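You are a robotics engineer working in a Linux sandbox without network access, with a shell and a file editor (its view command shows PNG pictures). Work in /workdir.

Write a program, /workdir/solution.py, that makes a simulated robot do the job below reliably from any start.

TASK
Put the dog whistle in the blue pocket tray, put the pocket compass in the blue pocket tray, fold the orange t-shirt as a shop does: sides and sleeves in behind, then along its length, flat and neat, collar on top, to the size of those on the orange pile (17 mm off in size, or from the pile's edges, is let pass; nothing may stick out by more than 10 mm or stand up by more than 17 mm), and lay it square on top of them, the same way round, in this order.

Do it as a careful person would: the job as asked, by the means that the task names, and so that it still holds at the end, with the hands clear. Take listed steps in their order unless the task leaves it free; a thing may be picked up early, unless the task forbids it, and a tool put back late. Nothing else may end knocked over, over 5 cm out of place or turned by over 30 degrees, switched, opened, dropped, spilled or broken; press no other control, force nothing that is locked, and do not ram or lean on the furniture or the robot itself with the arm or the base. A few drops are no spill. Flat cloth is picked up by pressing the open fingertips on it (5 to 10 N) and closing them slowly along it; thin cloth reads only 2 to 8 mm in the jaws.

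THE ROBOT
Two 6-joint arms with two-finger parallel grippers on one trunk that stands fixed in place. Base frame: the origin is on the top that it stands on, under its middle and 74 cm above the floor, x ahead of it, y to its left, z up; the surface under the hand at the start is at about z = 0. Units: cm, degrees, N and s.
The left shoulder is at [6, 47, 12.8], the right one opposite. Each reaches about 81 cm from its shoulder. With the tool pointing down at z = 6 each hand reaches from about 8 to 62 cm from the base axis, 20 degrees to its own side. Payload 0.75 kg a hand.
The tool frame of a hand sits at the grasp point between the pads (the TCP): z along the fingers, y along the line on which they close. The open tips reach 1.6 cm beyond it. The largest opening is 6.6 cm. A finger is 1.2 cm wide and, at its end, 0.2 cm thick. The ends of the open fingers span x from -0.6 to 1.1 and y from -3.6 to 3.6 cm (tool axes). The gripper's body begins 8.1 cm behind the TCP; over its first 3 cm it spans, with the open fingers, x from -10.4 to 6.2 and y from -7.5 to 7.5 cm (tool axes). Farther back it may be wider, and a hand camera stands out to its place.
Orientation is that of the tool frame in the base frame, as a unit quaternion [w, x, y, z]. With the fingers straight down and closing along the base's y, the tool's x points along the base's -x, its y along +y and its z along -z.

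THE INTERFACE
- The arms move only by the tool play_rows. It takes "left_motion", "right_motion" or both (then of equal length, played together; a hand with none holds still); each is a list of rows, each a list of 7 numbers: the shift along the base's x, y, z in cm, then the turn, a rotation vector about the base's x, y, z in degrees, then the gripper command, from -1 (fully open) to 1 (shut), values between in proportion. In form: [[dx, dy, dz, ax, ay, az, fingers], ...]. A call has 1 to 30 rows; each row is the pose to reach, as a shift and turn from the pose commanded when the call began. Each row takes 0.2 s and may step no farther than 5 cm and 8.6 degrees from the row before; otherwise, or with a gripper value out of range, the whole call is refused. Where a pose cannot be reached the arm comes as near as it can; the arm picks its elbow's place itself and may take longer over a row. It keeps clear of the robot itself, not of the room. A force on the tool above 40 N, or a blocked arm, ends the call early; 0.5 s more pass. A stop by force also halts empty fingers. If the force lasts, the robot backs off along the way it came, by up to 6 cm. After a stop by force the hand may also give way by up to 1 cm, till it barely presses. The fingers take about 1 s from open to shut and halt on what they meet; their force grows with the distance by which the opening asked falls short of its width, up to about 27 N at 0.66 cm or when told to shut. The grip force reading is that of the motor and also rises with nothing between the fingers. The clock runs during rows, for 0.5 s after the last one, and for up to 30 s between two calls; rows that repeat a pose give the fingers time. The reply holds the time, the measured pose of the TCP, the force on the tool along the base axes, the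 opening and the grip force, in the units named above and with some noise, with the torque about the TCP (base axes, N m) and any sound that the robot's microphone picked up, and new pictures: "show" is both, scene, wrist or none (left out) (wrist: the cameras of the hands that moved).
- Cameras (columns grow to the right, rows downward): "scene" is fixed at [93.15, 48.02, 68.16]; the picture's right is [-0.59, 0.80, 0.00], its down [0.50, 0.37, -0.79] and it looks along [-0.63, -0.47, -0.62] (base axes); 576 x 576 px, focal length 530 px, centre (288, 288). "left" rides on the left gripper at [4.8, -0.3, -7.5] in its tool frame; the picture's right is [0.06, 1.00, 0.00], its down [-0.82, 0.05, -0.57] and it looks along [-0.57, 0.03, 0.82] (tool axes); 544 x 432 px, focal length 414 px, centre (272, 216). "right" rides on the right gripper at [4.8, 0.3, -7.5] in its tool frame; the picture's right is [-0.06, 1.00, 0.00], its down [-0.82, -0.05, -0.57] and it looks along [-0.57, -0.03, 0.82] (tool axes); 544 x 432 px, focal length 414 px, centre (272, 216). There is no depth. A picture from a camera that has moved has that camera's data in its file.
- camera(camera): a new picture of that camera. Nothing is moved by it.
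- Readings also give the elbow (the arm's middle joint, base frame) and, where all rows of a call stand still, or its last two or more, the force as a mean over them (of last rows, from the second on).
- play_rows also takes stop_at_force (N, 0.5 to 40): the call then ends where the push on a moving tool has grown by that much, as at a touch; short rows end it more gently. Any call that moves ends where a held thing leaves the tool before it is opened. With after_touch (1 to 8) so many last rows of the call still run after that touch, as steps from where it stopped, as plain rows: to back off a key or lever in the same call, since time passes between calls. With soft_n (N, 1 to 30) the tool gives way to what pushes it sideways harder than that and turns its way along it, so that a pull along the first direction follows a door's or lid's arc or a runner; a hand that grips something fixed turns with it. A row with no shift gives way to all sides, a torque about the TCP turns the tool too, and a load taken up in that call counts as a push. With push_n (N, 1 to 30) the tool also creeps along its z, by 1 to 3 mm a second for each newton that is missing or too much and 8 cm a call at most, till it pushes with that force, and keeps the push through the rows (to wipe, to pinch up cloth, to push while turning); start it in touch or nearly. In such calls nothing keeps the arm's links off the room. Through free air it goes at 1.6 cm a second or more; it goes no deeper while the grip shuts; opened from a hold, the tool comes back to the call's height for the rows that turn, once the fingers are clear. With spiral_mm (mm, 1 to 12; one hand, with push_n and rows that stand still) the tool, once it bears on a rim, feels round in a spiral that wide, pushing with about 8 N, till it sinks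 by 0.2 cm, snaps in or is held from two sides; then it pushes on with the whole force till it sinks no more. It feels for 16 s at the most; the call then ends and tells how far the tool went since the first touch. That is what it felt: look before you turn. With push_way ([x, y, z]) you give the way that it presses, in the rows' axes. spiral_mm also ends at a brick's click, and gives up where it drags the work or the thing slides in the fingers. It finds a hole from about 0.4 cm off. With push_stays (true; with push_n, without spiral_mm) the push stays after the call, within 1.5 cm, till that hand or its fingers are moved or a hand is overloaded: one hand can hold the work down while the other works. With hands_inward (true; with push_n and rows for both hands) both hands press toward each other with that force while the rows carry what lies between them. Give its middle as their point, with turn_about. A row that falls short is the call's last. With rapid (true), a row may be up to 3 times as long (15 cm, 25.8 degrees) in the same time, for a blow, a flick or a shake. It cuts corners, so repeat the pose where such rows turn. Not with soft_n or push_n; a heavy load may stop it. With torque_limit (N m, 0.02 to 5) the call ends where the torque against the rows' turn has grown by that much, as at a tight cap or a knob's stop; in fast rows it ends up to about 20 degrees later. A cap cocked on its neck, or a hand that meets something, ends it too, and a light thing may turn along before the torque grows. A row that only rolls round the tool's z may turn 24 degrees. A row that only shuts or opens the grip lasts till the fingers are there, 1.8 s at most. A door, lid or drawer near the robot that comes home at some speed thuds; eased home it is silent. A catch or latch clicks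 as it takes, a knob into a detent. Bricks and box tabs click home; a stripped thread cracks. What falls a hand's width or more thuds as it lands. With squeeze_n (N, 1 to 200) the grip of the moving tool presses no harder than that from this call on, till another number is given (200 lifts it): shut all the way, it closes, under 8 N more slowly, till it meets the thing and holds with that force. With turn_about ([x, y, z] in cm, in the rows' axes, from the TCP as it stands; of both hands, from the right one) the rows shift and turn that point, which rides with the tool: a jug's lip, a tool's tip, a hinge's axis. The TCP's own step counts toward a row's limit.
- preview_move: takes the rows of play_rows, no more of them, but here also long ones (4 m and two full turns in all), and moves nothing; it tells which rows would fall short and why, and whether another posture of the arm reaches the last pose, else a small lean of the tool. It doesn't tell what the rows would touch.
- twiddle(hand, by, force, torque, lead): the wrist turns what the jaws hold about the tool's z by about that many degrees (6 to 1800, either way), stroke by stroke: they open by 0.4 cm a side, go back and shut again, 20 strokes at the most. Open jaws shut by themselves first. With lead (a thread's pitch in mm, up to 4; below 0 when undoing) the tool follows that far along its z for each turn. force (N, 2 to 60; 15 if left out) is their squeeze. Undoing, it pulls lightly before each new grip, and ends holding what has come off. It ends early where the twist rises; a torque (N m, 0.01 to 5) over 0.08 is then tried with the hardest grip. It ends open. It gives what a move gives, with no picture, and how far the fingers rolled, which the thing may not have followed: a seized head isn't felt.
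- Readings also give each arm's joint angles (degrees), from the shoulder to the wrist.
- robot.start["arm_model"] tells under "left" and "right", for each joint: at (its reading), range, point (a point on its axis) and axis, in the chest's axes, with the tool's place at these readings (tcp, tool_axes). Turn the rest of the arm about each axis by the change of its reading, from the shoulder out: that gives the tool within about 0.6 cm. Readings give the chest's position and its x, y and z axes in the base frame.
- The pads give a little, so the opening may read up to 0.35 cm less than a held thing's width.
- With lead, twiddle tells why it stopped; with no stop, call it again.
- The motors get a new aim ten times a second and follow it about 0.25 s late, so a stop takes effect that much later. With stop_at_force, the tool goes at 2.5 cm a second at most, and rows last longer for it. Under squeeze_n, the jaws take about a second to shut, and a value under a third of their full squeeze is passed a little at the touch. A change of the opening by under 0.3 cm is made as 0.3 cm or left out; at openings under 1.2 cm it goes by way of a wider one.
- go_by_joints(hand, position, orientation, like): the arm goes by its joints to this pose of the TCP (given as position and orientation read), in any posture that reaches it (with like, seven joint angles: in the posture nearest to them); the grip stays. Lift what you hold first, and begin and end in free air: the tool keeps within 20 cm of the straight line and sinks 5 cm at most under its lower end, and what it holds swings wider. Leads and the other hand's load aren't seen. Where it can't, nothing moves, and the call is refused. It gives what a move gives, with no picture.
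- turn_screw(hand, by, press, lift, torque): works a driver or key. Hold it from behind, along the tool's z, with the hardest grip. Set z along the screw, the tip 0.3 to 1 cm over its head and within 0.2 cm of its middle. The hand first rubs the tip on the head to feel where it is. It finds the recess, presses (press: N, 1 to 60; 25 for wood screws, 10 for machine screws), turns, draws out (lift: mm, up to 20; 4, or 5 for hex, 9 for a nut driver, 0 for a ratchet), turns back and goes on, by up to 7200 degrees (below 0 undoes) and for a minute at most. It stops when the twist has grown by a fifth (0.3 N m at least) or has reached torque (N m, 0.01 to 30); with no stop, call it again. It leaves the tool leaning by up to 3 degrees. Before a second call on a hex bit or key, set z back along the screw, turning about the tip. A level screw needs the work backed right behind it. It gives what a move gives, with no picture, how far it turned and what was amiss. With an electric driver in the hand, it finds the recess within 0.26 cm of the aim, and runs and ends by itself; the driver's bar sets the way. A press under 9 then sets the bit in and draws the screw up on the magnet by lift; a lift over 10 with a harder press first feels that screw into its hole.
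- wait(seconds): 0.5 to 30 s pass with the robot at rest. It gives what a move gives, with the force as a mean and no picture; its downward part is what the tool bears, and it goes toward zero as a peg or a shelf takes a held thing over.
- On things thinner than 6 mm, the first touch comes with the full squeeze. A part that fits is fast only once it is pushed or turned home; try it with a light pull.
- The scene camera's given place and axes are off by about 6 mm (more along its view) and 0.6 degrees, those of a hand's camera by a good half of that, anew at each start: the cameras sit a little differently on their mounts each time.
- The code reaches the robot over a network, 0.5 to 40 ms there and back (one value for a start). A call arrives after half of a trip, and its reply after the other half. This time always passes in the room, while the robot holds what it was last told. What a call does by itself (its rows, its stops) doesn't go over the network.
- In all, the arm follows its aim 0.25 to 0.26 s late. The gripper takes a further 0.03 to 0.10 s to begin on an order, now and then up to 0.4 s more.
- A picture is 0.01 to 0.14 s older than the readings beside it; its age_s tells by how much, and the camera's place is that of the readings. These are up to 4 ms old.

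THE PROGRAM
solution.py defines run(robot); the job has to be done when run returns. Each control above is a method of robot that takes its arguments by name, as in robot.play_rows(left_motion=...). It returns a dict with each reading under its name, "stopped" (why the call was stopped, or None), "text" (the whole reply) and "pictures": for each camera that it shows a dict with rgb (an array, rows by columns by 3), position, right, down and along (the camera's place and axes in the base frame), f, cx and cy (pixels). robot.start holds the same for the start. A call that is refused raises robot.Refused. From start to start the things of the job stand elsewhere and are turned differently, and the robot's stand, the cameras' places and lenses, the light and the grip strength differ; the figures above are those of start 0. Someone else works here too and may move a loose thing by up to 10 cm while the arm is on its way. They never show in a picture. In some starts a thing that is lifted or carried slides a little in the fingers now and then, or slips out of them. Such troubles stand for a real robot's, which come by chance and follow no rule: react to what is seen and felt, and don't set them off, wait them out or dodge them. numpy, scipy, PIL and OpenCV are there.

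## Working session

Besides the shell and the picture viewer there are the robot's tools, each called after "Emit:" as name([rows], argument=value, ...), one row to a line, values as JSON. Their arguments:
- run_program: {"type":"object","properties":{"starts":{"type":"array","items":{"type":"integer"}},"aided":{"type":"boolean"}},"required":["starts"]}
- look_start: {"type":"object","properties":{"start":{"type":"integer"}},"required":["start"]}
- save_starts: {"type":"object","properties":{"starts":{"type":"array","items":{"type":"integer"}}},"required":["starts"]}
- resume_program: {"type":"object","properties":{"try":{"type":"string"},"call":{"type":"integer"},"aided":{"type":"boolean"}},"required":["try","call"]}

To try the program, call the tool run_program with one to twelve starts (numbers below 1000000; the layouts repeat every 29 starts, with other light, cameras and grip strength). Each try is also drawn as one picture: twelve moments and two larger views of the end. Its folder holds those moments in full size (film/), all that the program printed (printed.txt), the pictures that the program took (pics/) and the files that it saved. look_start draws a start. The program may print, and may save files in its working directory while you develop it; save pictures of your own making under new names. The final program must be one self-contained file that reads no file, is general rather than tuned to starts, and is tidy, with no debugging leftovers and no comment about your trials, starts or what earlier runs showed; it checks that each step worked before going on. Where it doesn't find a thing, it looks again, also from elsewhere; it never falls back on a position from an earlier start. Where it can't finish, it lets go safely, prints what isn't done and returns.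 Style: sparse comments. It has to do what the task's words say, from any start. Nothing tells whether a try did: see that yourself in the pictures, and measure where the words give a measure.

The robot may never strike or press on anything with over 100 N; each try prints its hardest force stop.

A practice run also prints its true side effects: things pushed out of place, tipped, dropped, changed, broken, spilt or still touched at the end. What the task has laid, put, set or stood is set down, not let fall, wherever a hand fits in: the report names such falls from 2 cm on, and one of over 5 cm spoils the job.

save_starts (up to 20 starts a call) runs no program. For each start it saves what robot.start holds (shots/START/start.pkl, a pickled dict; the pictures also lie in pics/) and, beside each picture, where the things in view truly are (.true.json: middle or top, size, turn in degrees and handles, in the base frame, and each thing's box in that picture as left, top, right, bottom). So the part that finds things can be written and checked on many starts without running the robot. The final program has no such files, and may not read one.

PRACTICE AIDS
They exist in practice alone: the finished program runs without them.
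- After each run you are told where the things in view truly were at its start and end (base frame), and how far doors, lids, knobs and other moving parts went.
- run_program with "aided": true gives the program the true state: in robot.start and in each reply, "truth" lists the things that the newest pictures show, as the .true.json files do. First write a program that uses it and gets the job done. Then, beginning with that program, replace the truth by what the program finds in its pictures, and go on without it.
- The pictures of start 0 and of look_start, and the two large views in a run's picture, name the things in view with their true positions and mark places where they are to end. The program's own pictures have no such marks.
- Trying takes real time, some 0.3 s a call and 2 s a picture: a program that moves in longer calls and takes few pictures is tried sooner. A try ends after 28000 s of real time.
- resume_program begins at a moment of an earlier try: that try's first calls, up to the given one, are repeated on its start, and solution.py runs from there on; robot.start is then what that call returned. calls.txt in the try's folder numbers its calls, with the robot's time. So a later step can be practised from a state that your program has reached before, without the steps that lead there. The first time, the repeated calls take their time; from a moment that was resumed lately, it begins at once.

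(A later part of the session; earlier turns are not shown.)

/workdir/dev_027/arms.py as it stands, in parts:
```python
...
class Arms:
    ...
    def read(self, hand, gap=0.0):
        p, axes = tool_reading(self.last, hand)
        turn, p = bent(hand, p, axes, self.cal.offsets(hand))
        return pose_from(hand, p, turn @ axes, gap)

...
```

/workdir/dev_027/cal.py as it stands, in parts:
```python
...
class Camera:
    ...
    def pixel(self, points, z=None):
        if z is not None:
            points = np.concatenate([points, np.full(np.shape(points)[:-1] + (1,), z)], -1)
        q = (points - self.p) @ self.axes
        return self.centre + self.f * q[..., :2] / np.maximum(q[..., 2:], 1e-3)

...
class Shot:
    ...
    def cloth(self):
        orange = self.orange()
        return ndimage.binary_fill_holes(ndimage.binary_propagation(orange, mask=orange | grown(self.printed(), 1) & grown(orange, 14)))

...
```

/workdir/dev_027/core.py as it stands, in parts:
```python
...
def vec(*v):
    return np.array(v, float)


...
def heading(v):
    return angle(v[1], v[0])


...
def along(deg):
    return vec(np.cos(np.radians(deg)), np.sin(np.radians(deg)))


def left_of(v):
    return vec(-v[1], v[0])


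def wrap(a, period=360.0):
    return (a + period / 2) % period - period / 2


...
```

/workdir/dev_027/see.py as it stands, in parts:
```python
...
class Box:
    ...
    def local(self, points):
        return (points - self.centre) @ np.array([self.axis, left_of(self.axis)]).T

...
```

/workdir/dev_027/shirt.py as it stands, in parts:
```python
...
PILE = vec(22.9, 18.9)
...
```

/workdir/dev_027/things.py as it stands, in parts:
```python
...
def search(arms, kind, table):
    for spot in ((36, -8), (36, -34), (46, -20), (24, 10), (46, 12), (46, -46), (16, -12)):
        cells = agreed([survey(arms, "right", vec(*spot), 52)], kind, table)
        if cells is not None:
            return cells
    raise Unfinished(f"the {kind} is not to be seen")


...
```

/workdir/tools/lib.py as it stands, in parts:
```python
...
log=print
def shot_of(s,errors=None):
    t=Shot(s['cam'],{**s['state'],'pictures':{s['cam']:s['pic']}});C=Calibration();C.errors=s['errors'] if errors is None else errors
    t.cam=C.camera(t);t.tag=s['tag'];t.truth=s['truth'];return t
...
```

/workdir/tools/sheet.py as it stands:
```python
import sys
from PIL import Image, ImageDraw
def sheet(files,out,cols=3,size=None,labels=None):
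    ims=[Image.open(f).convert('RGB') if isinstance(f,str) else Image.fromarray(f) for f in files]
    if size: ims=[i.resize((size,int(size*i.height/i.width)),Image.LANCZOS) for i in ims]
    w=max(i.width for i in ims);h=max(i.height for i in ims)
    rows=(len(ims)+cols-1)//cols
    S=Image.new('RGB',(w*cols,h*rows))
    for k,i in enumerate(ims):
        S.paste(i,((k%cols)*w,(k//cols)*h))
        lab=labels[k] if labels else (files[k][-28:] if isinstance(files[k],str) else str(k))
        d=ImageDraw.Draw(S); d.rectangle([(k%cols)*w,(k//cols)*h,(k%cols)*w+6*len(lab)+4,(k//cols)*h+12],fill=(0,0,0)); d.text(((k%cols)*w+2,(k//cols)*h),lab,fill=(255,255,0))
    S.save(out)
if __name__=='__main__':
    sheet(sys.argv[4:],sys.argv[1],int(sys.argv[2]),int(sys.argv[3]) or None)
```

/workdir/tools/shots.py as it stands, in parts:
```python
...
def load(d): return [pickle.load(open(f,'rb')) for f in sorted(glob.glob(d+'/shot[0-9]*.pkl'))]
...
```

```bash
cd /workdir/dev; cat flat.py; cat ../tools/dry.py; cat ../tools/profile.py; cat ../tools/lib.py
```

```text
PATIENCE = 1500


@dataclass(frozen=True)
class Site:
    pile: Box
    tray: Box
    front: float

    def left_of_things(self):
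        """The least y at which cloth lies clear of the pile and the tray."""
        return max(box.ring()[:, 1].max() for box in (self.pile, self.tray))

    def bench(self):
        """Where the shirt lies while it is folded."""
        return Lie(vec(np.clip(self.front + 4.5, 55, 56.3), np.clip(self.left_of_things() + 10.1, -1, 2)), 180)

    def spread(self):
        """The place nearest to the bench where the whole shirt lies clear of the pile and the tray."""
        lies = [Lie(vec(self.bench().top[0], y), 180) for y in np.arange(3, 15.5, 0.5)]
        return next((lie for lie in lies if min(box.outside(lie.place(WHOLE[0])).min() for box in (self.pile, self.tray)) > 2), lies[-1])


def look_over(arms, site, centre, distance=64, z=0.4):
    """The loose shirt, seen from above by both hands and again wherever a finger or the picture's edge cuts it off."""
    shots = []
    for hand in ("left", "right", "left", "right"):
        hand = hand if centre[1] < 20 else "left"
        arms.go(raised(arms, HANDS, 12), {**parked(other(hand)), hand: view_pose(hand, centre, distance, arms.aim[hand])}, strict=False)
        shots.append(arms.look(hand))
        sheet = Sheet(shots, site.pile, site.front, z)
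        if sheet.area < 100:
            centre, distance = vec(32, 55 - 25 * len(shots)), 64
        elif len(sheet.gaps) > 1:
            centre, distance = np.median(sheet.gaps, 0), min(distance, 50)
        elif len(shots) > 1 or centre[1] >= 20:
            break
    if sheet.area < 100:
        raise Unfinished("the t-shirt is not to be seen")
    return sheet


def lay_crosswise(arms, site, span):
    """Hangs the shirt up between the hands and lays it down trailing, toward the trunk."""
    right = vec(np.clip(site.front - 31.5, 16.5, 19), max(site.left_of_things() + 4, -13))
    clear = SHOULDER["left"][0] + np.sqrt(max(0, 19 ** 2 - (SHOULDER["left"][1] - right[1] - span - 1.5) ** 2))
    across = unit(vec(max(0, min(clear, site.front - 30) - right[0]), span))
    track = sweep(at(right + span / 2 * across, 1), vec(-1, 0), 35, 36)
    hoist(arms, track[0], vec(0, 1), span)
    acrosses = [unit(vec(0, 1) + t * (across - (0, 1))) for t in np.linspace(0, 1, len(track))]
    arms.move(*guided(arms, abreast(track[1:], acrosses[1:], span)), pace=4.4)
    check_hold(arms, HANDS)
    let_go(arms, {"left": vec(0, 1), "right": vec(0, -1)})


def take(arms, grips, then=0.0, flip=None):
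    poses = pinch_poses(arms, grips, then, flip) or pinch_poses(arms, grips, then)
    pinch(arms, grips, poses)
    return poses


def shake_out(arms, site, grip):
    """Trails the shirt from one end, takes the far tip as well and lays it down stretched between the two."""
    take(arms, {"left": grip})
    goal = vec(min(34, site.front - 20), 52, 2.5)
    track = sweep(goal, vec(0, 1), 51, 56)
    start = tips_of(arms.aim["left"])
    arms.move(*guided(arms, {"left": [at(0.7 * start + 0.3 * track[0], 30), *track]}), pace=4.4)
    bundle = Sheet([survey(arms, "right", vec(goal[0], 14), 56)], site.pile, site.front)
    check_hold(arms, ["left"])
    tips = bundle.corners() if bundle.area > 50 else []
    if not tips:
        raise Mishap("the far tip is not to be seen")
    tip, inward, _ = max(tips, key=lambda c: norm(c[0] - goal[:2]) + 0.35 * c[0][0] - c[2] / 25)
    take(arms, {"right": Grip(tip, inward)})
    lay_crosswise(arms, site, min(45, norm(tip - goal[:2]) + 4))


def fetch(arms, sheet):
    """The right hand brings cloth that the left one can't reach to the middle of the table."""
    points, _, normals = sheet.outline(1)
    for k in np.argsort(np.linalg.norm(points - (36, -10), axis=1))[::8]:
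        grips = {"right": Grip(points[k], -normals[k])}
        if pinch_poses(arms, grips):
            take(arms, grips)
            arms.move(raised(arms, ["right"], 35))
            return give_up_hold(arms)
    raise Unfinished("the t-shirt is out of reach")


def hem_of(sheet, lie, side):
    across, down = lie.axes() * [[side], [1]]
    return sheet.corner(lie.place(HEM * (side, 1)), -unit(across + down), 6)


def flat_hem(sheet):
    """The pattern's place and the hem's two corners, if the lower body lies flat."""
    pattern, found = part(vec(0, HEM[1]), 19), [(0.73, None)]
    for a, b in permutations(sheet.corners(), 2):
        down = left_of(unit(a[0] - b[0]))
        if 26 < norm(a[0] - b[0]) < 35 and (a[1] + b[1]) @ down < 0:
            lie = Lie((a[0] + b[0]) / 2 - HEM[1] * down, heading(down)).refined(sheet, pattern)
            found.append((matched(lie, sheet, pattern, 1.1, 0.4), (lie, a, b)))
    return max(found, key=lambda f: f[0])[1]


def free_shoulders(sheet):
    """The pattern's place and the two cuffs, if the outline runs from one to the other by way of the collar."""
    points, corners = sheet.outline(1)[0], [c for c in sheet.corners() if c[2] < 115]
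    for a, b in zip(corners, corners[1:] + corners[:1]):
        first, last = (np.linalg.norm(points - c[0], axis=1).argmin() for c in (a, b))
        arc, down = np.roll(points, -first, 0)[:(last - first) % len(points) + 1], left_of(unit(a[0] - b[0]))
        bulge = max((arc - a[0]) @ down, key=abs)
        if sheet.area > 600 and 42 < norm(a[0] - b[0]) < 50.5 and 47 < len(arc) / 2 < 60 and 6.5 < abs(bulge) < 15:
            lie = Lie((a[0] + b[0]) / 2 + bulge * down, heading(-bulge * down))
            return (lie, a, b) if bulge < 0 else (lie, b, a)
    return None


def face_up(sheet, lie):
    return (np.abs(lie.local(sheet.ink) - (0, 17)) < (9, 11)).all(1).sum() * CELL ** 2 > 6


def turn_needed(grips):
    return wrap(90 - heading(grips["left"].edge - grips["right"].edge))


def two_handed(arms, corners):
    """Grips for two corners, the left hand taking the one that lies nearer to it; None if they are out of reach."""
    corners = sorted(corners, key=lambda c: norm(c[0] - SHOULDER["left"][:2]) - norm(c[0] - SHOULDER["right"][:2]))
    grips = {h: Grip(*c[:2]) for h, c in zip(HANDS, corners)}
    return grips if pinch_poses(arms, grips, turn_needed(grips)) else None


def wrong_way_up(sheet, lie):
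    """True if the shirt would end face up when laid down from the hands that are nearest."""
    return face_up(sheet, lie) and abs(wrap(lie.turn)) > 100


def lay_by_cuffs(arms, site, grips):
    take(arms, grips, turn_needed(grips))
    lay_crosswise(arms, site, 45)


def lay_by_hem(arms, goal, grips):
    """Lifts the shirt by its hem and lays it down with the hem by the trunk."""
    line = grips["left"].held() - grips["right"].held()
    poses = take(arms, grips, turn_needed(grips), left_of(line))
    twists = {h: np.clip(-grips[h].askew(q, left_of(line)), -62, 62) for h, q in poses.items()}
    end, span = at(goal.place((0, 41.7)), 0.8), norm(line) + 1.2
    hoist(arms, end + (43.5, 0, 45.2), vec(0, 1), span, twists=twists)
    tracks = abreast([end + (43.5, 0, 41.7), *sweep(end, vec(-1, 0), 37.5, 42)], vec(0, 1), span)
    inwards = {h: along(twists[h]) for h in HANDS}
    ends = release_poses(arms, {h: t[-1] for h, t in tracks.items()}, {h: arms.aim[h].yaw + twists[h] for h in HANDS}, inwards)
    arms.move(*guided(arms, tracks, twists, ends and {h: q.lean for h, q in ends.items()}), pace=4.8)
    check_hold(arms, HANDS)
    let_go(arms, {h: -way for h, way in inwards.items()}, 2.0)


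def centred(sheet, lie, hem):
    """The lie whose middle runs from the middle of the collar, where that shows clearly, to a point of the hem."""
    collar = part(vec(0, 0), 9)
    best = max((Lie(lie.place((u, 0)), lie.turn).refined(sheet, collar) for u in (-2, 0, 2)), key=lambda fit: matched(fit, sheet, collar, 0.5))
    top = lie.place((lie.local(best.top)[0], 0)) if matched(best, sheet, collar, 0.5) >= 0.6 else lie.top
    return Lie(top, heading(hem - top))


def as_spread(sheet, site):
    """The shirt's place, if it lies flat and face down with its hem by the trunk."""
    lie = best_lie(sheet)
    across = lie.local(GRID[sheet.cells])[:, 0]
    good = abs(wrap(lie.turn - 180)) < 15 and matched(lie, sheet) > 0.6 and min(-across.min(), across.max()) > 17
    hems = [hem_of(sheet, lie, side) for side in (1, -1)]
    return centred(sheet, lie, (hems[0][0] + hems[1][0]) / 2) if good and not face_up(sheet, lie) and all(hems) else None


def cuffs_in_view(sheet):
    """Corners of sleeves that lie flat; first the one by which the left hand brings the shirt face down."""
    lie = best_lie(sheet)
    sides = (-1, 1) if face_up(sheet, lie) else (1, -1)
    cuffs = [sheet.corner(lie.place(CUFF * (side, 1)), -side * lie.axes()[0], 8) for side in sides]
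    return [c for c in cuffs if c] if matched(lie, sheet) > 0.4 and sheet.area > 700 else []


def left_grips(arms, ends):
    return [grip for grip in (Grip(*end[:2], 3.2) for end in ends) if pinch_poses(arms, {"left": grip})]


def loose_ends(arms, sheet):
    """Grips by which the left hand can take the shirt up, the most promising first."""
    likely = sheet.lobes() if sheet.area < 420 else cuffs_in_view(sheet)
    return left_grips(arms, likely + sorted(sheet.corners(), key=lambda c: -c[0][1]))


def next_lay(arms, site, sheet, done, shaken):
    """The name of the step that brings the shirt nearest to lying spread, and that step with its arguments."""
    hem, shoulders = flat_hem(sheet), free_shoulders(sheet)
    if hem and done[-3:] != ["hem"] * 3 and (grips := two_handed(arms, hem[1:])):
        if not wrong_way_up(sheet, hem[0]):
            return "hem", lay_by_hem, site.spread(), grips
        if grips["right"].edge[1] < -6:
            return "hem", lay_by_hem, Lie(vec(site.bench().top[0], 14), 180), grips
    elif shoulders and done[-2:] != ["cuffs"] * 2:
        if not wrong_way_up(sheet, shoulders[0]) and (grips := two_handed(arms, shoulders[1:])):
            return "cuffs", lay_by_cuffs, site, grips
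    if ends := loose_ends(arms, sheet):
        repeats = shaken[-3:] if done[-2:] == ["shake"] * 2 else []
        end = min(ends, key=lambda grip: sum(norm(grip.edge - p) < 4 for p in repeats))
        shaken.append(end.edge)
        return "shake", shake_out, site, end
    return "fetch", fetch, sheet


def flatten(arms, site, sheet):
    """Lays the shirt down anew till it is spread out for folding."""
    done, shaken = [], []
    while arms.clock() < PATIENCE:
        name, step, *arguments = next_lay(arms, site, sheet, done, shaken)
        done.append(name)
        try:
            step(arms, *arguments)
        except Mishap:
            give_up_hold(arms)
        sheet = look_over(arms, site, vec(32, 10))
        if lie := as_spread(sheet, site):
            return sheet, lie
    raise Unfinished("the t-shirt could not be spread out")
"""dry.py K LAYOUTS: reach check of the cloth steps on made-up outlines"""
exec(open('/workdir/tools/mock2.py').read())
import time,pickle,io,contextlib
G['log']=lambda *a:None;G['stereo']=lambda *a:None;G['true_shirt']=lambda *a:None
L=pickle.load(open('/workdir/tools/layouts.pkl','rb'))
def T(name,f):
    A=fresh();A.obstacles={'pile':(pile,4.2),'tray':(tray,2.8)};A.go(parked(*HANDS));buf=io.StringIO()
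    try:
        with contextlib.redirect_stdout(buf): f(A)
        s=[int(l.split()[2]) for l in buf.getvalue().splitlines() if 'strain' in l]
        return f'{name}:strain{max(s)}' if s and max(s)>4 else ''
    except Exception as e: return name+' FAIL '+repr(e)
W,V=WIDTHS/2
for K in map(int,sys.argv[2].split(',')):
    if K not in L or None in L[K]: continue
    pile,tray=(Box(**b) for b in L[K]);pile=replace(pile.toward(vec(1,0)),size=PILE)
    site=Site(pile,tray,{12:54,13:48,14:57,20:56,23:51}.get(K,61.5));lie=site.spread();bench=site.bench();out=[]
    ends=[]
    def cross(A):
        A.move({'left':facing('left',vec(34,45,3),gap=0),'right':facing('right',vec(34,2,3),gap=0)});lay_crosswise(A,site,45);ends.extend(tips_of(A.aim[h])[:2] for h in HANDS)
    if len(sys.argv)<4: out.append(T('cross',cross))
    def repinch(A):
        l,r=ends;take(A,{'left':Grip(l,vec(.3,-.95)),'right':Grip(l+47*along(-46),along(160))},40)
    if len(sys.argv)<4: out.append(T('repinch',repinch))
    far=Lie(vec(6,12),0);sh=fake(far.place(FULL),0)
    if len(sys.argv)<4: out.append(T('hem',lambda A:lay_by_hem(A,lie,two_handed(A,flat_hem(sh)[1:]))))
    up=fake(lie.place(FULL));up.ink=np.tile(lie.place((0,15)),(300,1))
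    def flip(A):
        n,step,*a=next_lay(A,site,up,[],[]);out.append('up:'+n);step(A,*a)
        l2=Lie(vec(bench.top[0],14),180);u2=fake(l2.place(FULL));u2.ink=np.tile(l2.place((0,15)),(300,1));n,step,*a=next_lay(A,site,u2,["hem"],[]);out.append(n+str(a[1].edge if n=='shake' else ''))
    if K in(0,13) and len(sys.argv)<4: out.append(T('flip',flip))
    out.append(T('right',lambda A:fold_right(A,site,fake(lie.place(FULL)),lie)))
    half=np.vstack([HALF,[(-V,43),(-W,2),(-5.4,0),(-3,1)]])
    out.append(T('left',lambda A:fold_left(A,site,fake(bench.place(half)),bench)))
    sh=fake(bench.place(np.array([(5.4,0),(W,2),(V,44),(-V,44),(-W,2),(-5.4,0)])));strip=as_strip(sh,site)
    out.append(T('len',lambda A:fold_length(A,site,sh,strip)))
    sh=fake(bench.place(np.array([(5.4,0),(8.9,2),(8.4,22.1),(-8.4,22.1),(-8.9,2),(-5.4,0)])));packet=as_packet(sh,site)
    t0=time.time();g=loading_place(site,packet);out.append('head %.0f->%.0f (%.1fs)'%(heading(pile.axis),heading(g.axis),time.time()-t0))
    cl=clearances(passed(passed(route(pile,g,[tray,packet],3))),[tray,packet]).min()
    out.append(T('slide',lambda A:slide_pile(A,pile,g,[tray,packet])))
    out.append(T('lay',lambda A:(A.obstacles.pop('pile'),lay_on_pile(A,sh,packet,g,0.05))))
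    out.append(T('tuck',lambda A:tuck(A,g,(-5,-2),OPEN,9.6)))
    back=[]
    def home(A):
        G['top_view']=lambda A,b:(b.centre[None],True);back.append(take_home(A,site,g));t=A.clock();pat_down(A,back[0]);out.append('pat%.0fs'%(A.clock()-t))
    out.append(T('home',home))
    c2=clearances(passed(passed(route(g,back[0],[tray],0))),[tray]).min()
    print(K,'ends',*ends,'clear %.1f %.1f'%(cl,c2),'shift',back[0].centre-pile.centre,*filter(None,out),flush=True)
"""profile.py RUN+RUN [tags]: side profiles of pile+shirt in the true pile's frame"""
exec(open('/workdir/tools/lib.py').read())
np.set_printoptions(precision=1,suppress=True,linewidth=200,formatter={'float':lambda v:'%5.1f'%v})
for r in sys.argv[1].split('+'):
  for d in sorted(glob.glob(f'/workdir/runs/{r}_start*')):
    S=load(d);line=d[-11:]
    for name in (sys.argv[2] if len(sys.argv)>2 else 'piled,back').split(','):
        g=[s for s in S if s['tag']==name and s['cam']!='scene']
        if len(g)<2: continue
        g=g[-2:] if name=='back' else g[:2]
        P={round(t['centre'][2]):Box(vec(*t['centre'][:2]),along(t['yaw']-90),PILE) for s in g for t in s['truth'] or [] if t['name'].startswith('folded')}
        box=P[3];sh=sorted((shot_of(s) for s in g),key=lambda s:-s.cam.p[1]);out=[]
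        for s,side in zip(sh,(1,-1)):
            a,b=np.meshgrid(np.arange(-13,13.1,.25),np.arange(0,14,.05)*side,indexing='ij')
            m=cv2.remap(s.cloth().astype(np.float32),*np.moveaxis(s.cam.pixel(box.centre+a[...,None]*box.axis+b[...,None]*left_of(box.axis),5.0).astype(np.float32),-1,0),cv2.INTER_LINEAR)>.5
            e=(m*np.abs(b)).max(1);k=np.abs(a[:,0]-.5)<8.6;out.append((e.max(),np.median(e[k]),a[e>0,0].min(),a[e>0,0].max()))
        o=np.array(out);line+=f' | {name} max {o[:,0]} bump {o[:,0]-o[:,1]} W {o[:,0].sum():.1f} a {o[:,2].min():.1f} {o[:,3].max():.1f}'
    print(line)
"""exec this to get all pieces plus helpers for saved shots"""
import sys,glob,pickle,re,os,time
sys.path.insert(0,'/workdir/tools')
for _n in 'core cal arms see things shirt cloth flat fold pile'.split():
    if os.path.exists(f'/workdir/dev/{_n}.py'): exec(open(f'/workdir/dev/{_n}.py').read())
from shots import load,dirs
from sheet import sheet as contact
np.set_printoptions(precision=1,suppress=True,linewidth=170)
log=print
def shot_of(s,errors=None):
    t=Shot(s['cam'],{**s['state'],'pictures':{s['cam']:s['pic']}});C=Calibration();C.errors=s['errors'] if errors is None else errors
    t.cam=C.camera(t);t.tag=s['tag'];t.truth=s['truth'];return t
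def true_pile(s):
    T=[t for t in s['truth'] if t['name'].startswith('folded')]
    return Box(vec(*T[0]['centre'][:2]),along(T[0]['yaw']-90),vec(22.9,18.9)) if T else Box(vec(0,-90),vec(1,0),vec(1,1))
class Plan:
    def __init__(s,shot,x=(0,64),y=(-16,48),px=6,z=.4):
        s.x,s.y,s.px=x,y,px
        G=np.stack(np.meshgrid(np.arange(x[1],x[0],-1/px),np.arange(y[1],y[0],-1/px),indexing='ij'),-1)
        u=np.clip(shot.cam.pixel(G,z),-9,9999).astype(np.float32);s.im=cv2.remap(shot.rgb,u[...,0],u[...,1],cv2.INTER_CUBIC)
    def uv(s,p): return int(round((s.y[1]-p[1])*s.px)),int(round((s.x[1]-p[0])*s.px))
    def dots(s,P,c=(0,0,255),r=0):
        for p in P: cv2.circle(s.im,s.uv(p),r,c,-1)
    def line(s,P,c=(0,0,255)): cv2.polylines(s.im,[np.array([s.uv(p) for p in P])],True,c)
    def text(s,t,p,c=(0,0,255)): cv2.putText(s.im,t,tuple(np.add(s.uv(p),(-7,4))),0,.4,c)
    def marks(s,truth):
        for t in truth or []:
            if t['name']=='orange t-shirt' and 'own_corners' in t:
                for n,p in zip(('H0','H1','S2','S3','N'),t['own_corners']+[t['neck']]): s.text(n,p)
```

```bash
cd /workdir/runs; for k in 44 45 46 50 51 52 53 54 55; do echo "== $k"; grep -A2 "stereo back" 028_start$k/log.txt | cut -c1-260; done; cat 028_start42/log.txt | grep "^\*" | tail -12 | cut -c1-200
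```

```text
== 44
* stereo back
   shirt {'centre': [31.6, -30.1, 5.5], 'size': None, 'yaw': None, 'own_corners': [[22.4, -35.6, 4.9], [23.5, -25.0, 5.1], [30.6, -34.0, 5.4], [26.8, -26.9, 6.2]], 'neck': [21.3, -31.5, 4.4], 'lies_open': 0.26, 'top_z': 7.5}
   pile [30.2, -28.8, 3.1] 94.0
== 45
* stereo back
   shirt {'centre': [23.1, -25.7, 5.5], 'size': None, 'yaw': None, 'own_corners': [[12.8, -30.8, 4.7], [18.0, -19.8, 6.1], [19.0, -28.4, 5.3], [19.4, -21.9, 5.9]], 'neck': [12.3, -27.8, 4.3], 'lies_open': 0.27, 'top_z': 7.6}
   pile [22.1, -24.6, 3.1] 86.0
== 46
* stereo back
   shirt {'centre': [25.2, -23.5, 5.3], 'size': None, 'yaw': None, 'own_corners': [[13.9, -25.4, 4.6], [20.0, -16.9, 5.8], [20.7, -24.4, 5.6], [22.6, -17.0, 6.2]], 'neck': [14.2, -21.7, 4.3], 'lies_open': 0.27, 'top_z': 7.1}
   pile [23.8, -22.7, 3.1] 75.0
== 50
* stereo back
   shirt {'centre': [31.7, -27.0, 5.4], 'size': None, 'yaw': None, 'own_corners': [[24.0, -33.0, 4.4], [23.4, -21.4, 5.2], [28.8, -28.2, 5.7], [25.3, -24.4, 6.4]], 'neck': [20.7, -27.1, 4.3], 'lies_open': 0.27, 'top_z': 7.3}
   pile [30.6, -26.8, 3.1] 90.0
== 51
* stereo back
   shirt {'centre': [31.7, -26.3, 5.4], 'size': None, 'yaw': None, 'own_corners': [[23.5, -30.2, 5.7], [24.3, -22.9, 5.1], [26.9, -27.4, 4.6], [28.3, -24.0, 6.7]], 'neck': [20.8, -29.8, 4.3], 'lies_open': 0.28, 'top_z': 7.3}
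   pile [30.4, -26.3, 3.1] 95.0
== 52
* stereo back
   shirt {'centre': [12.3, -21.1, 5.6], 'size': None, 'yaw': None, 'own_corners': [[2.9, -27.2, 4.4], [5.1, -17.4, 4.9], [6.3, -20.6, 7.1], [7.1, -19.0, 7.0]], 'neck': [2.8, -23.3, 4.3], 'lies_open': 0.26, 'top_z': 8.0}
   pile [11.7, -21.1, 3.1] 93.0
== 53
* stereo back
   shirt {'centre': [33.1, -51.4, 5.5], 'size': None, 'yaw': None, 'own_corners': [[25.0, -56.0, 4.4], [25.3, -46.8, 4.5], [31.0, -53.1, 4.7], [26.7, -47.5, 6.2]], 'neck': [21.8, -50.3, 4.3], 'lies_open': 0.27, 'top_z': 7.4}
   pile [31.8, -52.0, 3.1] 86.0
== 54
* stereo back
   shirt {'centre': [30.5, -26.2, 5.3], 'size': None, 'yaw': None, 'own_corners': [[23.8, -33.8, 4.4], [22.3, -22.0, 5.0], [27.8, -29.0, 4.9], [24.9, -27.4, 5.8]], 'neck': [19.2, -27.5, 4.3], 'lies_open': 0.29, 'top_z': 7.4}
   pile [30.1, -26.4, 3.1] 96.0
== 55
* stereo back
   shirt {'centre': [29.9, -24.6, 5.4], 'size': None, 'yaw': None, 'own_corners': [[19.5, -27.7, 4.7], [22.6, -18.1, 5.0], [25.1, -25.8, 4.8], [24.2, -22.9, 5.5]], 'neck': [18.7, -23.8, 4.3], 'lies_open': 0.27, 'top_z': 7.5}
   pile [28.7, -24.6, 3.1] 82.0
* t=232.9 look_over [33. -1.] 64 0.4 -> Sheet(area 812 ink 0)
*    lie Lie([32.1 33.7] 265) match 0.43 hem 0.79 Box([30.2  2.4] 180 [35.5 25.2])
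* t=241.3 right_edge Sheet(area 812 ink 0) Lie([56.1 -3.4] 176) -> (-7.3 -7.4)
* t=241.3 as_half Sheet(area 812 ink 0) -> Lie([56.1 -3.4] 176)
* t=241.3 right_edge Sheet(area 812 ink 0) Lie([56.1 -3.4] 176) -> (-7.3 -7.4)
* t=241.3 fold_left Sheet(area 812 ink 0) Lie([56.1 -3.4] 176) -> None
* t=260.8 look_over [33. -1.] 56 1.0 -> Sheet(area 568 ink 0)
*    lie Lie([31.4 34.6] 267) match 0.39 hem 0.83 Box([30.8 -0.3] 179 [34.8 17.3])
* t=268.9 as_strip Sheet(area 568 ink 0) -> Box([35.9 -0.5] 177 [44.3 17.1])
* t=268.9 fold_length Sheet(area 568 ink 0) Box([35.9 -0.5] 177 [44.3 17.1]) -> None
* t=289.2 look_over [43. -1.] 46 1.5 FAILED the t-shirt is not to be seen
* t=307.4 give_up_hold -> None
```

```bash
cd /workdir; OMP_NUM_THREADS=1 python tools/profile.py 027+028 2>&1 | cut -c1-220; grep -h "as_packet.*Box\|as_strip.*Box" runs/028_start*/log.txt | awk '{print $3,$(NF-1),$NF}' | tr '\n' ';'
```

```text
027_start29 | piled max [  9.8   9.5] bump [  0.6   0.3] W 19.3 a -13.0 10.2 | back max [  9.9   9.9] bump [  0.7   0.5] W 19.7 a -12.8 10.5
027_start30 | piled max [  9.1   9.8] bump [  0.2   0.2] W 18.9 a -11.5 10.8 | back max [  9.2   9.7] bump [  0.5   0.3] W 18.9 a -12.0 10.2
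027_start31 | piled max [  9.9  10.8] bump [  0.2   0.8] W 20.6 a -10.5 11.0 | back max [  9.7  10.7] bump [  0.6   0.8] W 20.4 a -10.5 11.2
027_start32 | piled max [ 10.4   9.4] bump [  0.4   0.2] W 19.8 a -11.0 11.0 | back max [ 10.1   9.8] bump [  0.4   0.4] W 19.8 a -12.0 10.8
027_start34 | piled max [  9.7  10.0] bump [  0.6   0.5] W 19.7 a -10.8 11.2 | back max [  9.2  10.8] bump [  0.2   0.8] W 20.0 a -11.0 11.2
027_start37 | piled max [ 10.1  10.1] bump [  0.4   0.2] W 20.1 a -10.5 11.5 | back max [ 10.0  10.1] bump [  0.9   0.2] W 20.1 a -10.5 11.5
027_start38 | piled max [  9.1  10.1] bump [  0.6   0.2] W 19.1 a -10.5 11.2 | back max [  9.2  10.9] bump [  0.9   0.2] W 20.1 a -11.5 10.8
027_start39 | piled max [ 10.1   9.9] bump [  0.6   0.1] W 19.9 a -11.8 10.8 | back max [  9.3  10.6] bump [  0.5   0.7] W 19.9 a -12.2 10.5
027_start40 | piled max [  9.2   9.9] bump [  0.9   0.2] W 19.1 a -11.8 11.2 | back max [  8.8  10.1] bump [  0.6   0.2] W 19.0 a -12.0 11.2
027_start41 | piled max [ 10.5   9.7] bump [  1.1   0.1] W 20.1 a -10.5 11.5 | back max [ 10.4   9.8] bump [  0.8   0.2] W 20.1 a -10.8 11.2
027_start49 | piled max [ 10.9   9.7] bump [  0.9   0.2] W 20.6 a -11.2 10.8 | back max [ 10.3   9.5] bump [  0.5   0.1] W 19.8 a -11.5 10.8
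027_start56 | piled max [ 10.0  10.3] bump [  1.1   0.8] W 20.2 a -11.2 10.5 | back max [  9.1  11.4] bump [  0.4   1.1] W 20.5 a -11.2 10.5
028_start42
028_start43
028_start44 | piled max [  8.6  11.0] bump [  0.2   0.5] W 19.6 a -10.5 11.8 | back max [  8.8  12.0] bump [  0.1   1.2] W 20.8 a -10.0 12.0
028_start45 | piled max [  8.7  11.4] bump [  0.3   1.0] W 20.1 a -10.8 11.2 | back max [  8.8  11.4] bump [  0.2   0.8] W 20.2 a -10.8 11.5
028_start46 | piled max [  9.6  10.5] bump [  0.4   0.2] W 20.1 a -11.0 11.5 | back max [  8.9  10.6] bump [  0.2   0.6] W 19.5 a -10.5 12.0
028_start47
028_start50 | piled max [ 10.3  10.5] bump [  0.4   0.3] W 20.8 a -11.0 11.2 | back max [  9.7  10.6] bump [  0.3   0.7] W 20.2 a -11.2 11.2
028_start51 | piled max [  9.9  10.1] bump [  0.5   0.6] W 19.9 a -10.5 12.0 | back max [ 10.1  10.2] bump [  0.6   0.4] W 20.2 a -10.5 12.2
028_start52 | piled max [  9.3  10.3] bump [  0.5   0.1] W 19.6 a -10.8 11.2 | back max [  9.1   9.7] bump [  0.6   0.2] W 18.8 a -11.0 11.2
028_start53 | piled max [ 10.9   9.2] bump [  0.5   0.2] W 20.1 a -11.5 10.8 | back max [ 10.2   9.3] bump [  0.3   0.3] W 19.5 a -11.8 11.0
028_start54 | piled max [ 10.6  10.4] bump [  0.4   0.7] W 21.0 a -12.0 11.0 | back max [ 10.3  10.8] bump [  0.3   1.1] W 21.1 a -11.8 11.2
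028_start55 | piled max [ 10.8   9.6] bump [  0.4   0.6] W 20.4 a -11.2 11.0 | back max [  9.8   9.5] bump [  0.3   0.3] W 19.3 a -11.5 11.0
as_strip [44.3 17.1]);as_strip [44.3 17.3]);as_packet [22. 17.]);as_strip 17. ]);as_packet 17. ]);as_strip [44. 17.]);as_packet [21.3 16.5]);as_strip [43.6 17.5]);as_packet [21. 17.5]);as_strip [44.1 18.1]);as_packet 18. ]);as_strip [43.3 18.3]);as_packet [21.7 18.3]);as_strip [44.3 17.3]);as_packet [22. 16.8]);as_strip [43.6 17.3]);as_packet [21. 17.5]);as_strip [43.6 17.5]);as_packet [21. 17.5]);as_strip [43.5 17.8]);as_packet [20.8 18.2]);
```

```bash
cd /workdir; OMP_NUM_THREADS=1 python tools/close.py a 3 028 44,45,46,50,51,52,53,54,55 back 2>&1 | tail -3; cat tools/close.py; ls -la view/a.png
```

```text
    raise ValueError(msg) from e
ValueError: unknown file extension: 
"""close.py OUT COLS RUN STARTS [tag]: large top view in the true pile's frame with both pile outlines and the true marks"""
exec(open('/workdir/tools/lib.py').read())
out,cols,run,starts=sys.argv[1:5];name=sys.argv[5] if len(sys.argv)>5 else 'back';ims=[];labs=[];px=float(os.environ.get('PX',.06))
for d in dirs(run,starts):
    S=load(d);g=[s for s in S if s['tag']==name and s['cam']!='scene']
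    if len(g)<2: continue
    g=g[-2:] if name=='back' else g[:2]
    T=[t for s in g for t in s['truth'] or [] if t['name']=='orange t-shirt'][0]
    P={round(t['centre'][2]):Box(vec(*t['centre'][:2]),along(t['yaw']-90),PILE) for s in g for t in s['truth'] or [] if t['name'].startswith('folded')}
    box=P[3]
    a,b=np.meshgrid(np.arange(13.5,-14,-px),np.arange(12.5,-12.5,-px),indexing='ij')
    G=box.centre+a[...,None]*box.axis+b[...,None]*left_of(box.axis)
    sh=[shot_of(s) for s in g]
    im=[cv2.remap(s.rgb,*np.moveaxis(s.cam.pixel(G,5.4).astype(np.float32),-1,0),cv2.INTER_CUBIC) for s in sh]
    im=np.where((b>0)[...,None],*(im if sh[0].cam.p[1]>sh[1].cam.p[1] else im[::-1])).astype(np.float32)
    im=np.uint8(np.clip(im+1.5*(blur(im,1.2)-blur(im,10)),0,255)).copy()
    uv=lambda p:tuple(np.int32(((12.5,13.5)-box.local(np.asarray(p)[:2])[::-1])/px))
    for z,c in((3,(0,0,255)),(1,(0,160,0))):
        if z in P:
            for p in Lie(P[z].centre,heading(P[z].axis)).place(FOLDED[0])[::2]: cv2.circle(im,uv(p),1,c,-1)
    cv2.polylines(im,[np.array([uv(p) for p in box.ring()])],True,(255,255,255))
    for n,p in zip('HHSSN',T['own_corners']+[T['neck']]): cv2.putText(im,n,tuple(np.add(uv(p),(-4,4))),0,.4,(0,0,0))
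    for p in T['corners']: cv2.circle(im,uv(p),3,(0,0,0),1)
    ims.append(im);labs.append(d.split('/')[-1].replace('_start','/')+f" top {T['top_z']-4.2:.1f}")
contact(ims,out,int(cols),None,labs)
-rw-r--r-- 1 agent agent 2199179 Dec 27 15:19 view/a.png
```

```bash
cd /workdir; OMP_NUM_THREADS=1 python tools/close.py a.png 3 028 44,45,46,50,51,52,53,54,55 back 2>&1 | tail -3; ls -la view/a.png a.png; python - <<'E'
import pickle,glob
s=pickle.load(open(sorted(glob.glob('/workdir/runs/028_start46/shot*.pkl'))[-1],'rb'))
for t in s['truth']: print(t)
E
```

```text
-rw-r--r-- 1 agent agent 2132862 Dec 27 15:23 a.png
-rw-r--r-- 1 agent agent 2199179 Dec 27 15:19 view/a.png
{'name': 'dog whistle', 'centre': [48.1, -27.2, 1.3], 'size': [5.2, 2.0, 1.8], 'yaw': 108.0, 'tilt': 0, 'foot_top_z': [0.4, 2.2]}
{'name': 'blue pocket tray', 'top': [48.6, -24.8, 0.4], 'size': [14.4, 9.4], 'yaw': 78.0}
{'name': 'pocket compass', 'centre': [49.4, -21.7, 1.3], 'size': [4.6, 4.6, 1.8], 'yaw': -32.0, 'tilt': 0, 'foot_top_z': [0.4, 2.2]}
{'name': 'orange t-shirt', 'centre': [25.2, -23.5, 5.3], 'corners': [[36.8, -17.7, 5.7], [17.3, -13.2, 4.9], [13.5, -30.2, 6.6], [32.5, -34.1, 5.9]], 'top_z': 7.1, 'own_corners': [[13.9, -25.4, 4.6], [20.0, -16.9, 5.8], [20.7, -24.4, 5.6], [22.6, -17.0, 6.2]], 'lies_open': 0.27, 'neck': [14.2, -21.7, 4.3]}
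{'name': 'folded orange t-shirt', 'centre': [23.8, -22.7, 3.1], 'size': [18.9, 22.9, 2.1], 'yaw': 75.0, 'tilt': 0, 'foot_top_z': [2.1, 4.2]}
{'name': 'folded orange t-shirt', 'centre': [23.6, -23.3, 1.0], 'size': [18.9, 22.9, 2.1], 'yaw': 73.0, 'tilt': 0, 'foot_top_z': [-0.2, 2.2]}
```

```bash
cd /workdir; mv a.png view/a.png; rm -f a
```

```text
(no output)
```

View /workdir/view/a.png

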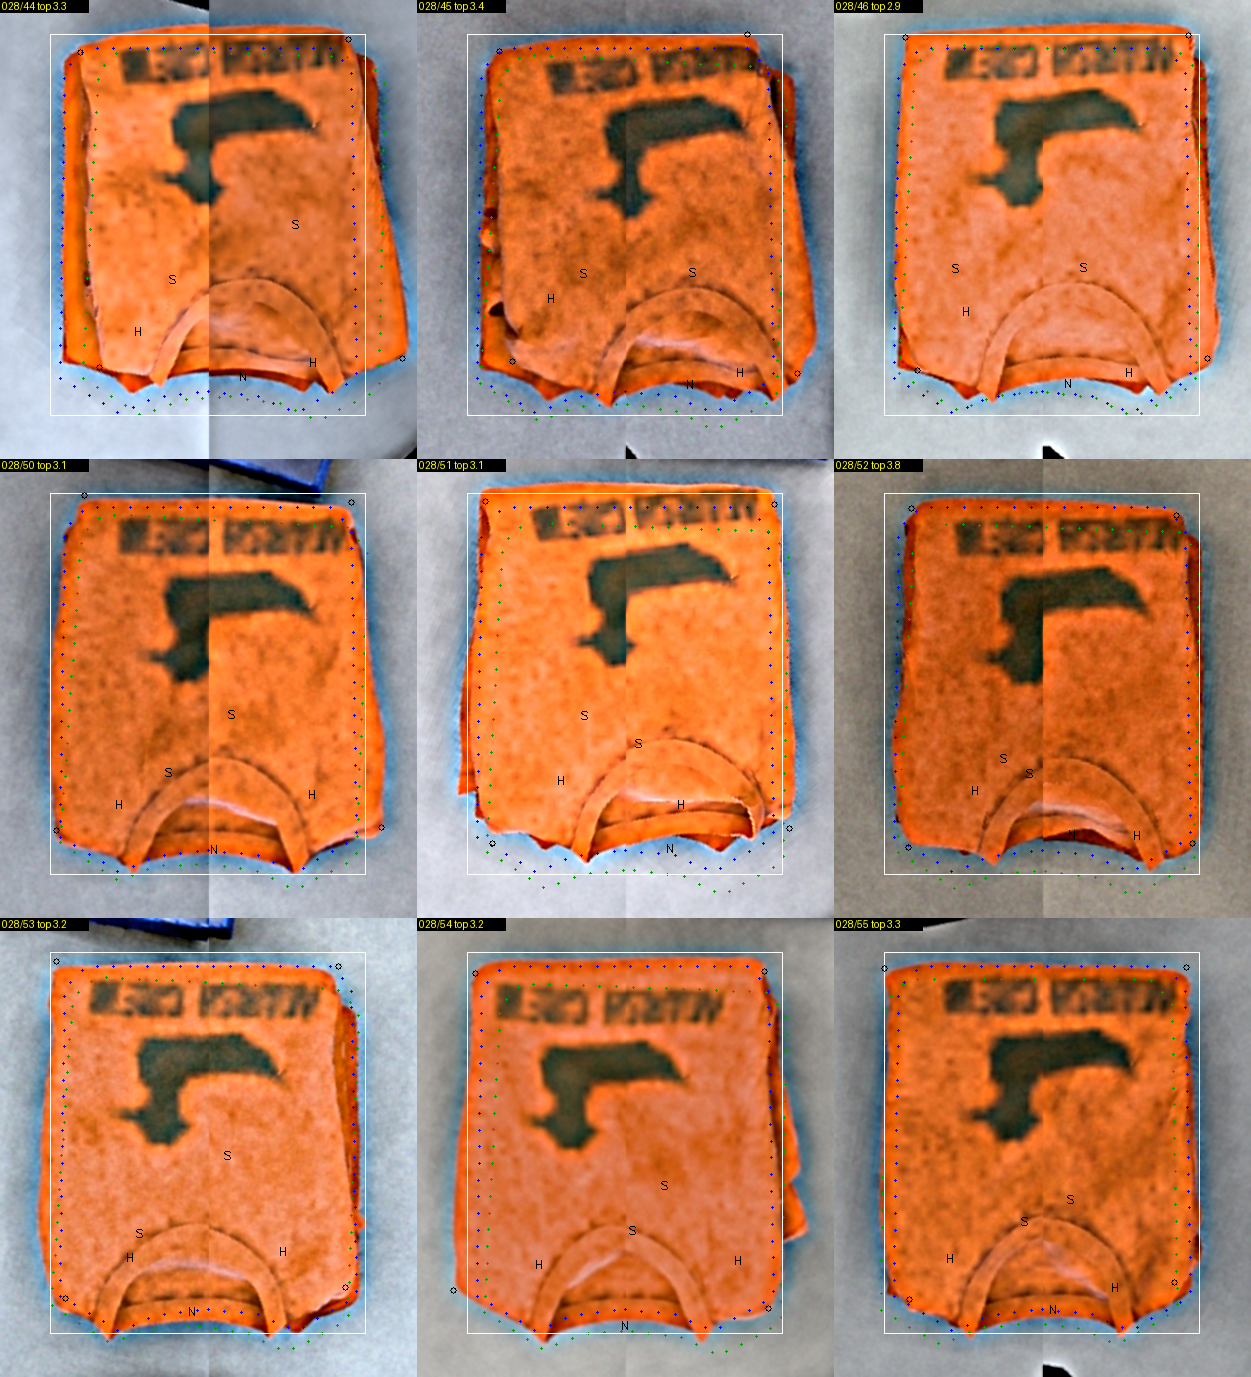

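```bash
cd /workdir; cat tools/skew.py; OMP_NUM_THREADS=1 python tools/skew.py 2>&1 | tail -30; cat tools/marks.py
```

```text
"""skew.py RUN+RUN: lateral change of the neck from packet to pile against readings"""
exec(open('/workdir/tools/lib.py').read())
import glob
np.set_printoptions(precision=2,suppress=True,linewidth=200,formatter={'float':lambda v:'%5.2f'%v})
rows=[]
def nums(s): return np.array([float(x) for x in s.split()])
for r in sys.argv[1].split('+'):
  for d in sorted(glob.glob(f'/workdir/runs/{r}_start*')):
    L=open(d+'/log.txt').read().split('\n')
    i=[k for k,l in enumerate(L) if ' lay_on_pile ' in l and 'FAILED' not in l]
    if not i: continue
    i=i[-1];B=[Box(nums(m[0]),along(float(m[1])),nums(m[2])) for m in re.findall(r'Box\(\[([^]]*)\] (-?\d+) \[([^]]*)\]',L[i])];packet,pile=B
    p=max(k for k in range(i) if ' push l' in L[k]);st=[l for l in L[p-2:i] if l.startswith(' t=')]
    get=lambda l:[(nums(m[0]),nums(m[1]),float(m[2])) for m in re.findall(r'p=\[([^]]*)\] e=\[([^]]*)\] tr=\[[^]]*\] F=\[[^]]*\] w=(\S+)',l)]
    k=[n for n,l in enumerate(st) if ' push ' in l][0];pre,push=get(st[k-1]),get(st[k]);mv=[n for n in range(k+1,len(st)) if ' move ' in st[n]]
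    if len(mv)!=3: continue
    hang,end=get(st[mv[1]-1]),get(st[mv[2]-1])
    S=load(d);tags=[s['tag'] for s in S];t=[x for x in tags if x.startswith('length')][-1]
    g=[s for s in S if s['tag']==t and s['cam']!='scene'][:2];sh=Sheet([shot_of(s) for s in g],true_pile(S[12]),70,1.5)
    T0=[x for s in g for x in s['truth'] if x['name']=='orange t-shirt'][0]
    G=end_grips(sh,packet,2.2,3.6);held={h:packet.local(x.held()) for h,x in G.items()}
    g=[s for s in S if s['tag']=='piled'][:2];T1=[x for s in g for x in s['truth'] if x['name']=='orange t-shirt'][0]
    n0=-packet.local(vec(*T0['neck'][:2]))[1]+(held['left'][1]+held['right'][1])/2;n1=pile.local(vec(*T1['neck'][:2]))[1]-(0.3 if r>'027' else 0)
    slant=held['left'][0]-held['right'][0]
    row=[n1-n0,slant,push[0][2]-push[1][2],hang[0][1][2]-hang[1][1][2],end[0][1][0]-end[1][1][0],end[0][1][2]-end[1][1][2],(hang[0][1][1]+hang[1][1][1])/2,pre[0][1][0]-pre[1][1][0],(push[0][0]-pre[0][0])[0]-(push[1][0]-pre[1][0])[0],wrap(heading(pile.axis)-heading(-packet.axis)),n0]
    rows.append(row);print(d[-11:],np.array(row))
R=np.array(rows);print('cols skew slant djaw dz_hang dx_end dz_end ey_hang dx_pre dx_push turn n0');print('mean',R.mean(0));print('sd  ',R.std(0));print('corr',np.corrcoef(R.T)[0])
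np.save('/tmp/skew.npy',R)
Traceback (most recent call last):
  File "/workdir/tools/skew.py", line 7, in <module>
    for r in sys.argv[1].split('+'):
             ~~~~~~~~^^^
IndexError: list index out of range
"""marks.py RUN STARTS: true hem corners, cuffs, neck (ahead, aside) in the frames of strip, packet and pile"""
exec(open('/workdir/tools/lib.py').read())
np.set_printoptions(precision=1,suppress=True,linewidth=200,formatter={'float':lambda v:'%5.1f'%v})
def show(name,b,t,more=''):
    P=b.local(np.array([p[:2] for p in t['own_corners']+[t['neck']]]));H=P[:2][np.argsort(-P[:2,1])];S=P[2:4]
    C=b.local(np.array([p[:2] for p in t['corners']]))
    print(f'   {name:6}','H',*H,'S',*S[np.argsort(-S[:,1])],'N',P[4],*(['ext',C.min(0),C.max(0)] if name in('piled','back') else []),more)
for r in sys.argv[1].split('+'):
  for d in dirs(r,sys.argv[2]):
    print(d.split('runs/')[1]);j=0;tag='';seen=set();pile=None
    def truth(j): return pickle.load(open(d+f'/shot{j:03d}.pkl','rb'))['truth'] or []
    for l in open(d+'/log.txt'):
        m=re.match(r'   shot (\d+) \w+ ([a-z]+)',l)
        if m: j,tag=int(m[1]),m[2]
        m=re.search(r'as_(strip|packet) .*-> Box\(\[\s*(\S+)\s+(\S+?)\s*\] (\S+) (.*)\)',l)
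        T=[t for t in truth(j) if t['name']=='orange t-shirt'] if m or 'stereo' in l else []
        if m and T and m[1] in sys.argv[3]: show(m[1],Box(vec(float(m[2]),float(m[3])),-along(float(m[4])),PILE),T[0],m[5])
        if 'stereo' in l and T and tag in sys.argv[3]:
            Q=[t for i in (j,j-1) for t in truth(i) if t['name'].startswith('folded') and t['centre'][2]>2]
            if Q: show(tag,Box(vec(*Q[0]['centre'][:2]),along(Q[0]['yaw']-90),PILE),T[0],'top %.1f'%(T[0]['top_z']-4.2))
```

```bash
cd /workdir; OMP_NUM_THREADS=1 python tools/skew.py 027+028 2>&1 | tail -30
```

```text
027_start30 [ 0.85  0.25  0.13  0.20  0.00 -0.30 -0.05  0.00 -0.20  0.00  2.15]
027_start31 [ 0.80  0.19  0.03 -0.40  0.20  0.00  0.00  0.00 -0.30  0.00  2.05]
027_start32 [-0.15  0.25 -0.03  0.00  0.00 -0.30  0.00  0.00 -0.20  0.00  1.45]
027_start34 [-0.71  0.42 -0.16  0.00 -0.10 -0.80 -0.05 -0.00  0.00 -3.00  0.95]
027_start38 [-1.46  0.38  0.04  0.20 -0.10  0.30  0.00  0.00 -0.20 -5.00  2.06]
027_start40 [-0.07  0.33 -0.15 -0.30  0.20 -0.10  0.05 -0.20 -0.20  1.00  1.99]
027_start41 [-0.00  0.53  0.09  0.10  0.00 -0.70  0.05  0.30  0.10 -9.00  2.64]
027_start49 [ 1.78 -0.14  0.03  0.30  0.00 -0.70 -0.05  0.00 -0.10 -1.00  1.76]
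027_start56 [ 0.02  0.23  0.06  0.10 -0.10  0.30  0.05  0.50 -0.30  6.00 -0.04]
028_start44 [ 0.39  0.30 -0.14  0.20 -0.10  0.40  0.15  0.10 -0.20  5.00 -0.75]
028_start45 [-1.60 -0.25 -0.03 -0.10  0.00 -0.20  0.10  0.30 -0.50 -4.00 -1.57]
028_start46 [-0.51  0.40  0.16 -0.20 -0.40 -1.10 -0.05 -0.20 -0.20 -11.00 -0.39]
028_start50 [-0.16  0.14  0.00  0.10 -0.30 -0.10 -0.05  0.30 -0.30  5.00 -0.51]
028_start51 [-1.12  0.50  0.01 -0.20 -0.50 -0.10 -0.05  0.50 -0.10  5.00 -1.37]
028_start52 [-0.45  0.41  0.12 -0.10  0.10 -0.10  0.05  0.00 -0.40  9.00 -0.93]
028_start53 [ 1.57  0.00 -0.03 -0.20 -0.20 -0.10  0.00  0.40 -0.10 -3.00 -0.07]
028_start54 [ 0.43  0.25  0.03  0.60 -0.30 -0.30  0.10  0.40 -0.20  6.00 -0.65]
028_start55 [-0.43 -0.34  0.05 -0.10 -0.20 -0.40  0.00  0.00 -0.40 -4.00 -0.20]
cols skew slant djaw dz_hang dx_end dz_end ey_hang dx_pre dx_push turn n0
mean [-0.05  0.21  0.01  0.01 -0.10 -0.24  0.01  0.13 -0.21 -0.17  0.48]
sd   [ 0.90  0.24  0.09  0.24  0.19  0.38  0.06  0.22  0.14  5.30  1.35]
corr [ 1.00 -0.21  0.04  0.18  0.22 -0.07 -0.08 -0.00  0.29  0.12  0.33]
```

```bash
cd /workdir; cat > /tmp/pb.py <<'E'
exec(open('/workdir/tools/lib.py').read())
np.set_printoptions(precision=1,suppress=True,linewidth=200,formatter={'float':lambda v:'%5.1f'%v})
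def nums(s): return np.array([float(x) for x in s.split()])
R=[]
for r in ('027','028'):
  for d in sorted(glob.glob(f'/workdir/runs/{r}_start*')):
    L=open(d+'/log.txt').read().split('\n')
    i=[l for l in L if ' misfit ' in l]
    if not i: continue
    m=re.search(r'Box\(\[([^]]*)\] (-?\d+) \[([^]]*)\]\) -> (\S+)',i[-1]);pile=Box(nums(m[1]),along(float(m[2])),PILE)
    S=load(d);g=[s for s in S if s['tag']=='piled' and s['cam']!='scene']
    if len(g)<2: continue
    g=g[-2:]
    P={round(t['centre'][2]):Box(vec(*t['centre'][:2]),along(t['yaw']-90),PILE) for s in g for t in s['truth'] or [] if t['name'].startswith('folded')}
    box=P[3];sh=sorted((shot_of(s) for s in g),key=lambda s:-s.cam.p[1]);out=[]
    for B in (box,pile):
      for s,side in zip(sh,(1,-1)):
        a,b=np.meshgrid(np.arange(-15,15.1,.25),np.arange(0,14,.05)*side,indexing='ij')
        mk=cv2.remap(s.cloth().astype(np.float32),*np.moveaxis(s.cam.pixel(B.centre+a[...,None]*B.axis+b[...,None]*left_of(B.axis),5.0).astype(np.float32),-1,0),cv2.INTER_LINEAR)>.5
        e=(mk*np.abs(b)).max(1);out.append(e.max())
    e=[*box.local(pile.centre),wrap(heading(pile.axis)-heading(box.axis)),*box.local(P[1].centre),wrap(heading(P[1].axis)-heading(box.axis))];R.append(e+out)
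    print(d[-11:],'seen-true',np.array(e[:3]),'lower',np.array(e[3:]),'true frame',np.array(out[:2]),'seen frame',np.array(out[2:]),'misfit',m[4])
print(np.mean(R,0),np.std(R,0))
E
OMP_NUM_THREADS=1 python /tmp/pb.py
```

```text
027_start29 seen-true [ -9.3  26.1   8.0] lower [-10.2  25.8   5.0] true frame [  0.0   9.8] seen frame [  9.7   0.0] misfit 1.4
027_start30 seen-true [ -7.4  48.7  -6.0] lower [ -8.7  48.6  -8.0] true frame [  0.0   9.7] seen frame [  9.2   0.0] misfit 0.2
027_start31 seen-true [-14.6  27.2   8.0] lower [-15.9  27.1   5.0] true frame [  0.0  10.8] seen frame [ 10.0   0.0] misfit 1.4
027_start32 seen-true [ -4.5  48.8  -8.0] lower [ -5.7  48.5 -10.0] true frame [  0.0   9.7] seen frame [ 10.2   0.0] misfit 0.7
027_start34 seen-true [-11.8  25.4  10.0] lower [-13.3  25.2   6.0] true frame [  0.0  10.7] seen frame [  9.3   0.0] misfit 0.6
027_start37 seen-true [-16.1  27.9   8.0] lower [-17.5  27.8   5.0] true frame [  0.0  10.4] seen frame [ 10.2   0.0] misfit 1.3
027_start38 seen-true [ -2.6  21.6   6.0] lower [ -4.0  21.6   4.0] true frame [ 14.0  10.9] seen frame [  9.6  14.0] misfit 0.2
027_start39 seen-true [ -4.7  23.4   7.0] lower [ -6.3  23.2   5.0] true frame [ 14.0  10.7] seen frame [ 10.6  14.0] misfit 1.2
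027_start40 seen-true [ -1.5  23.7  -8.0] lower [ -3.5  24.0 -11.0] true frame [  0.0   9.8] seen frame [  9.8   0.0] misfit 1.2
027_start41 seen-true [ -1.4  27.4   7.0] lower [ -2.7  26.8   5.0] true frame [  0.0   9.8] seen frame [ 10.3   0.0] misfit 1.2
027_start49 seen-true [ -3.0  22.0   6.0] lower [ -4.1  21.3   5.0] true frame [ 14.0   9.2] seen frame [ 10.7  14.0] misfit 1.4Traceback (most recent call last):
  File "/tmp/pb.py", line 21, in <module>
    e=[*box.local(pile.centre),wrap(heading(pile.axis)-heading(box.axis)),*box.local(P[1].centre),wrap(heading(P[1].axis)-heading(box.axis))];R.append(e+out)
                                                                                     ~^^^
KeyError: 1
```

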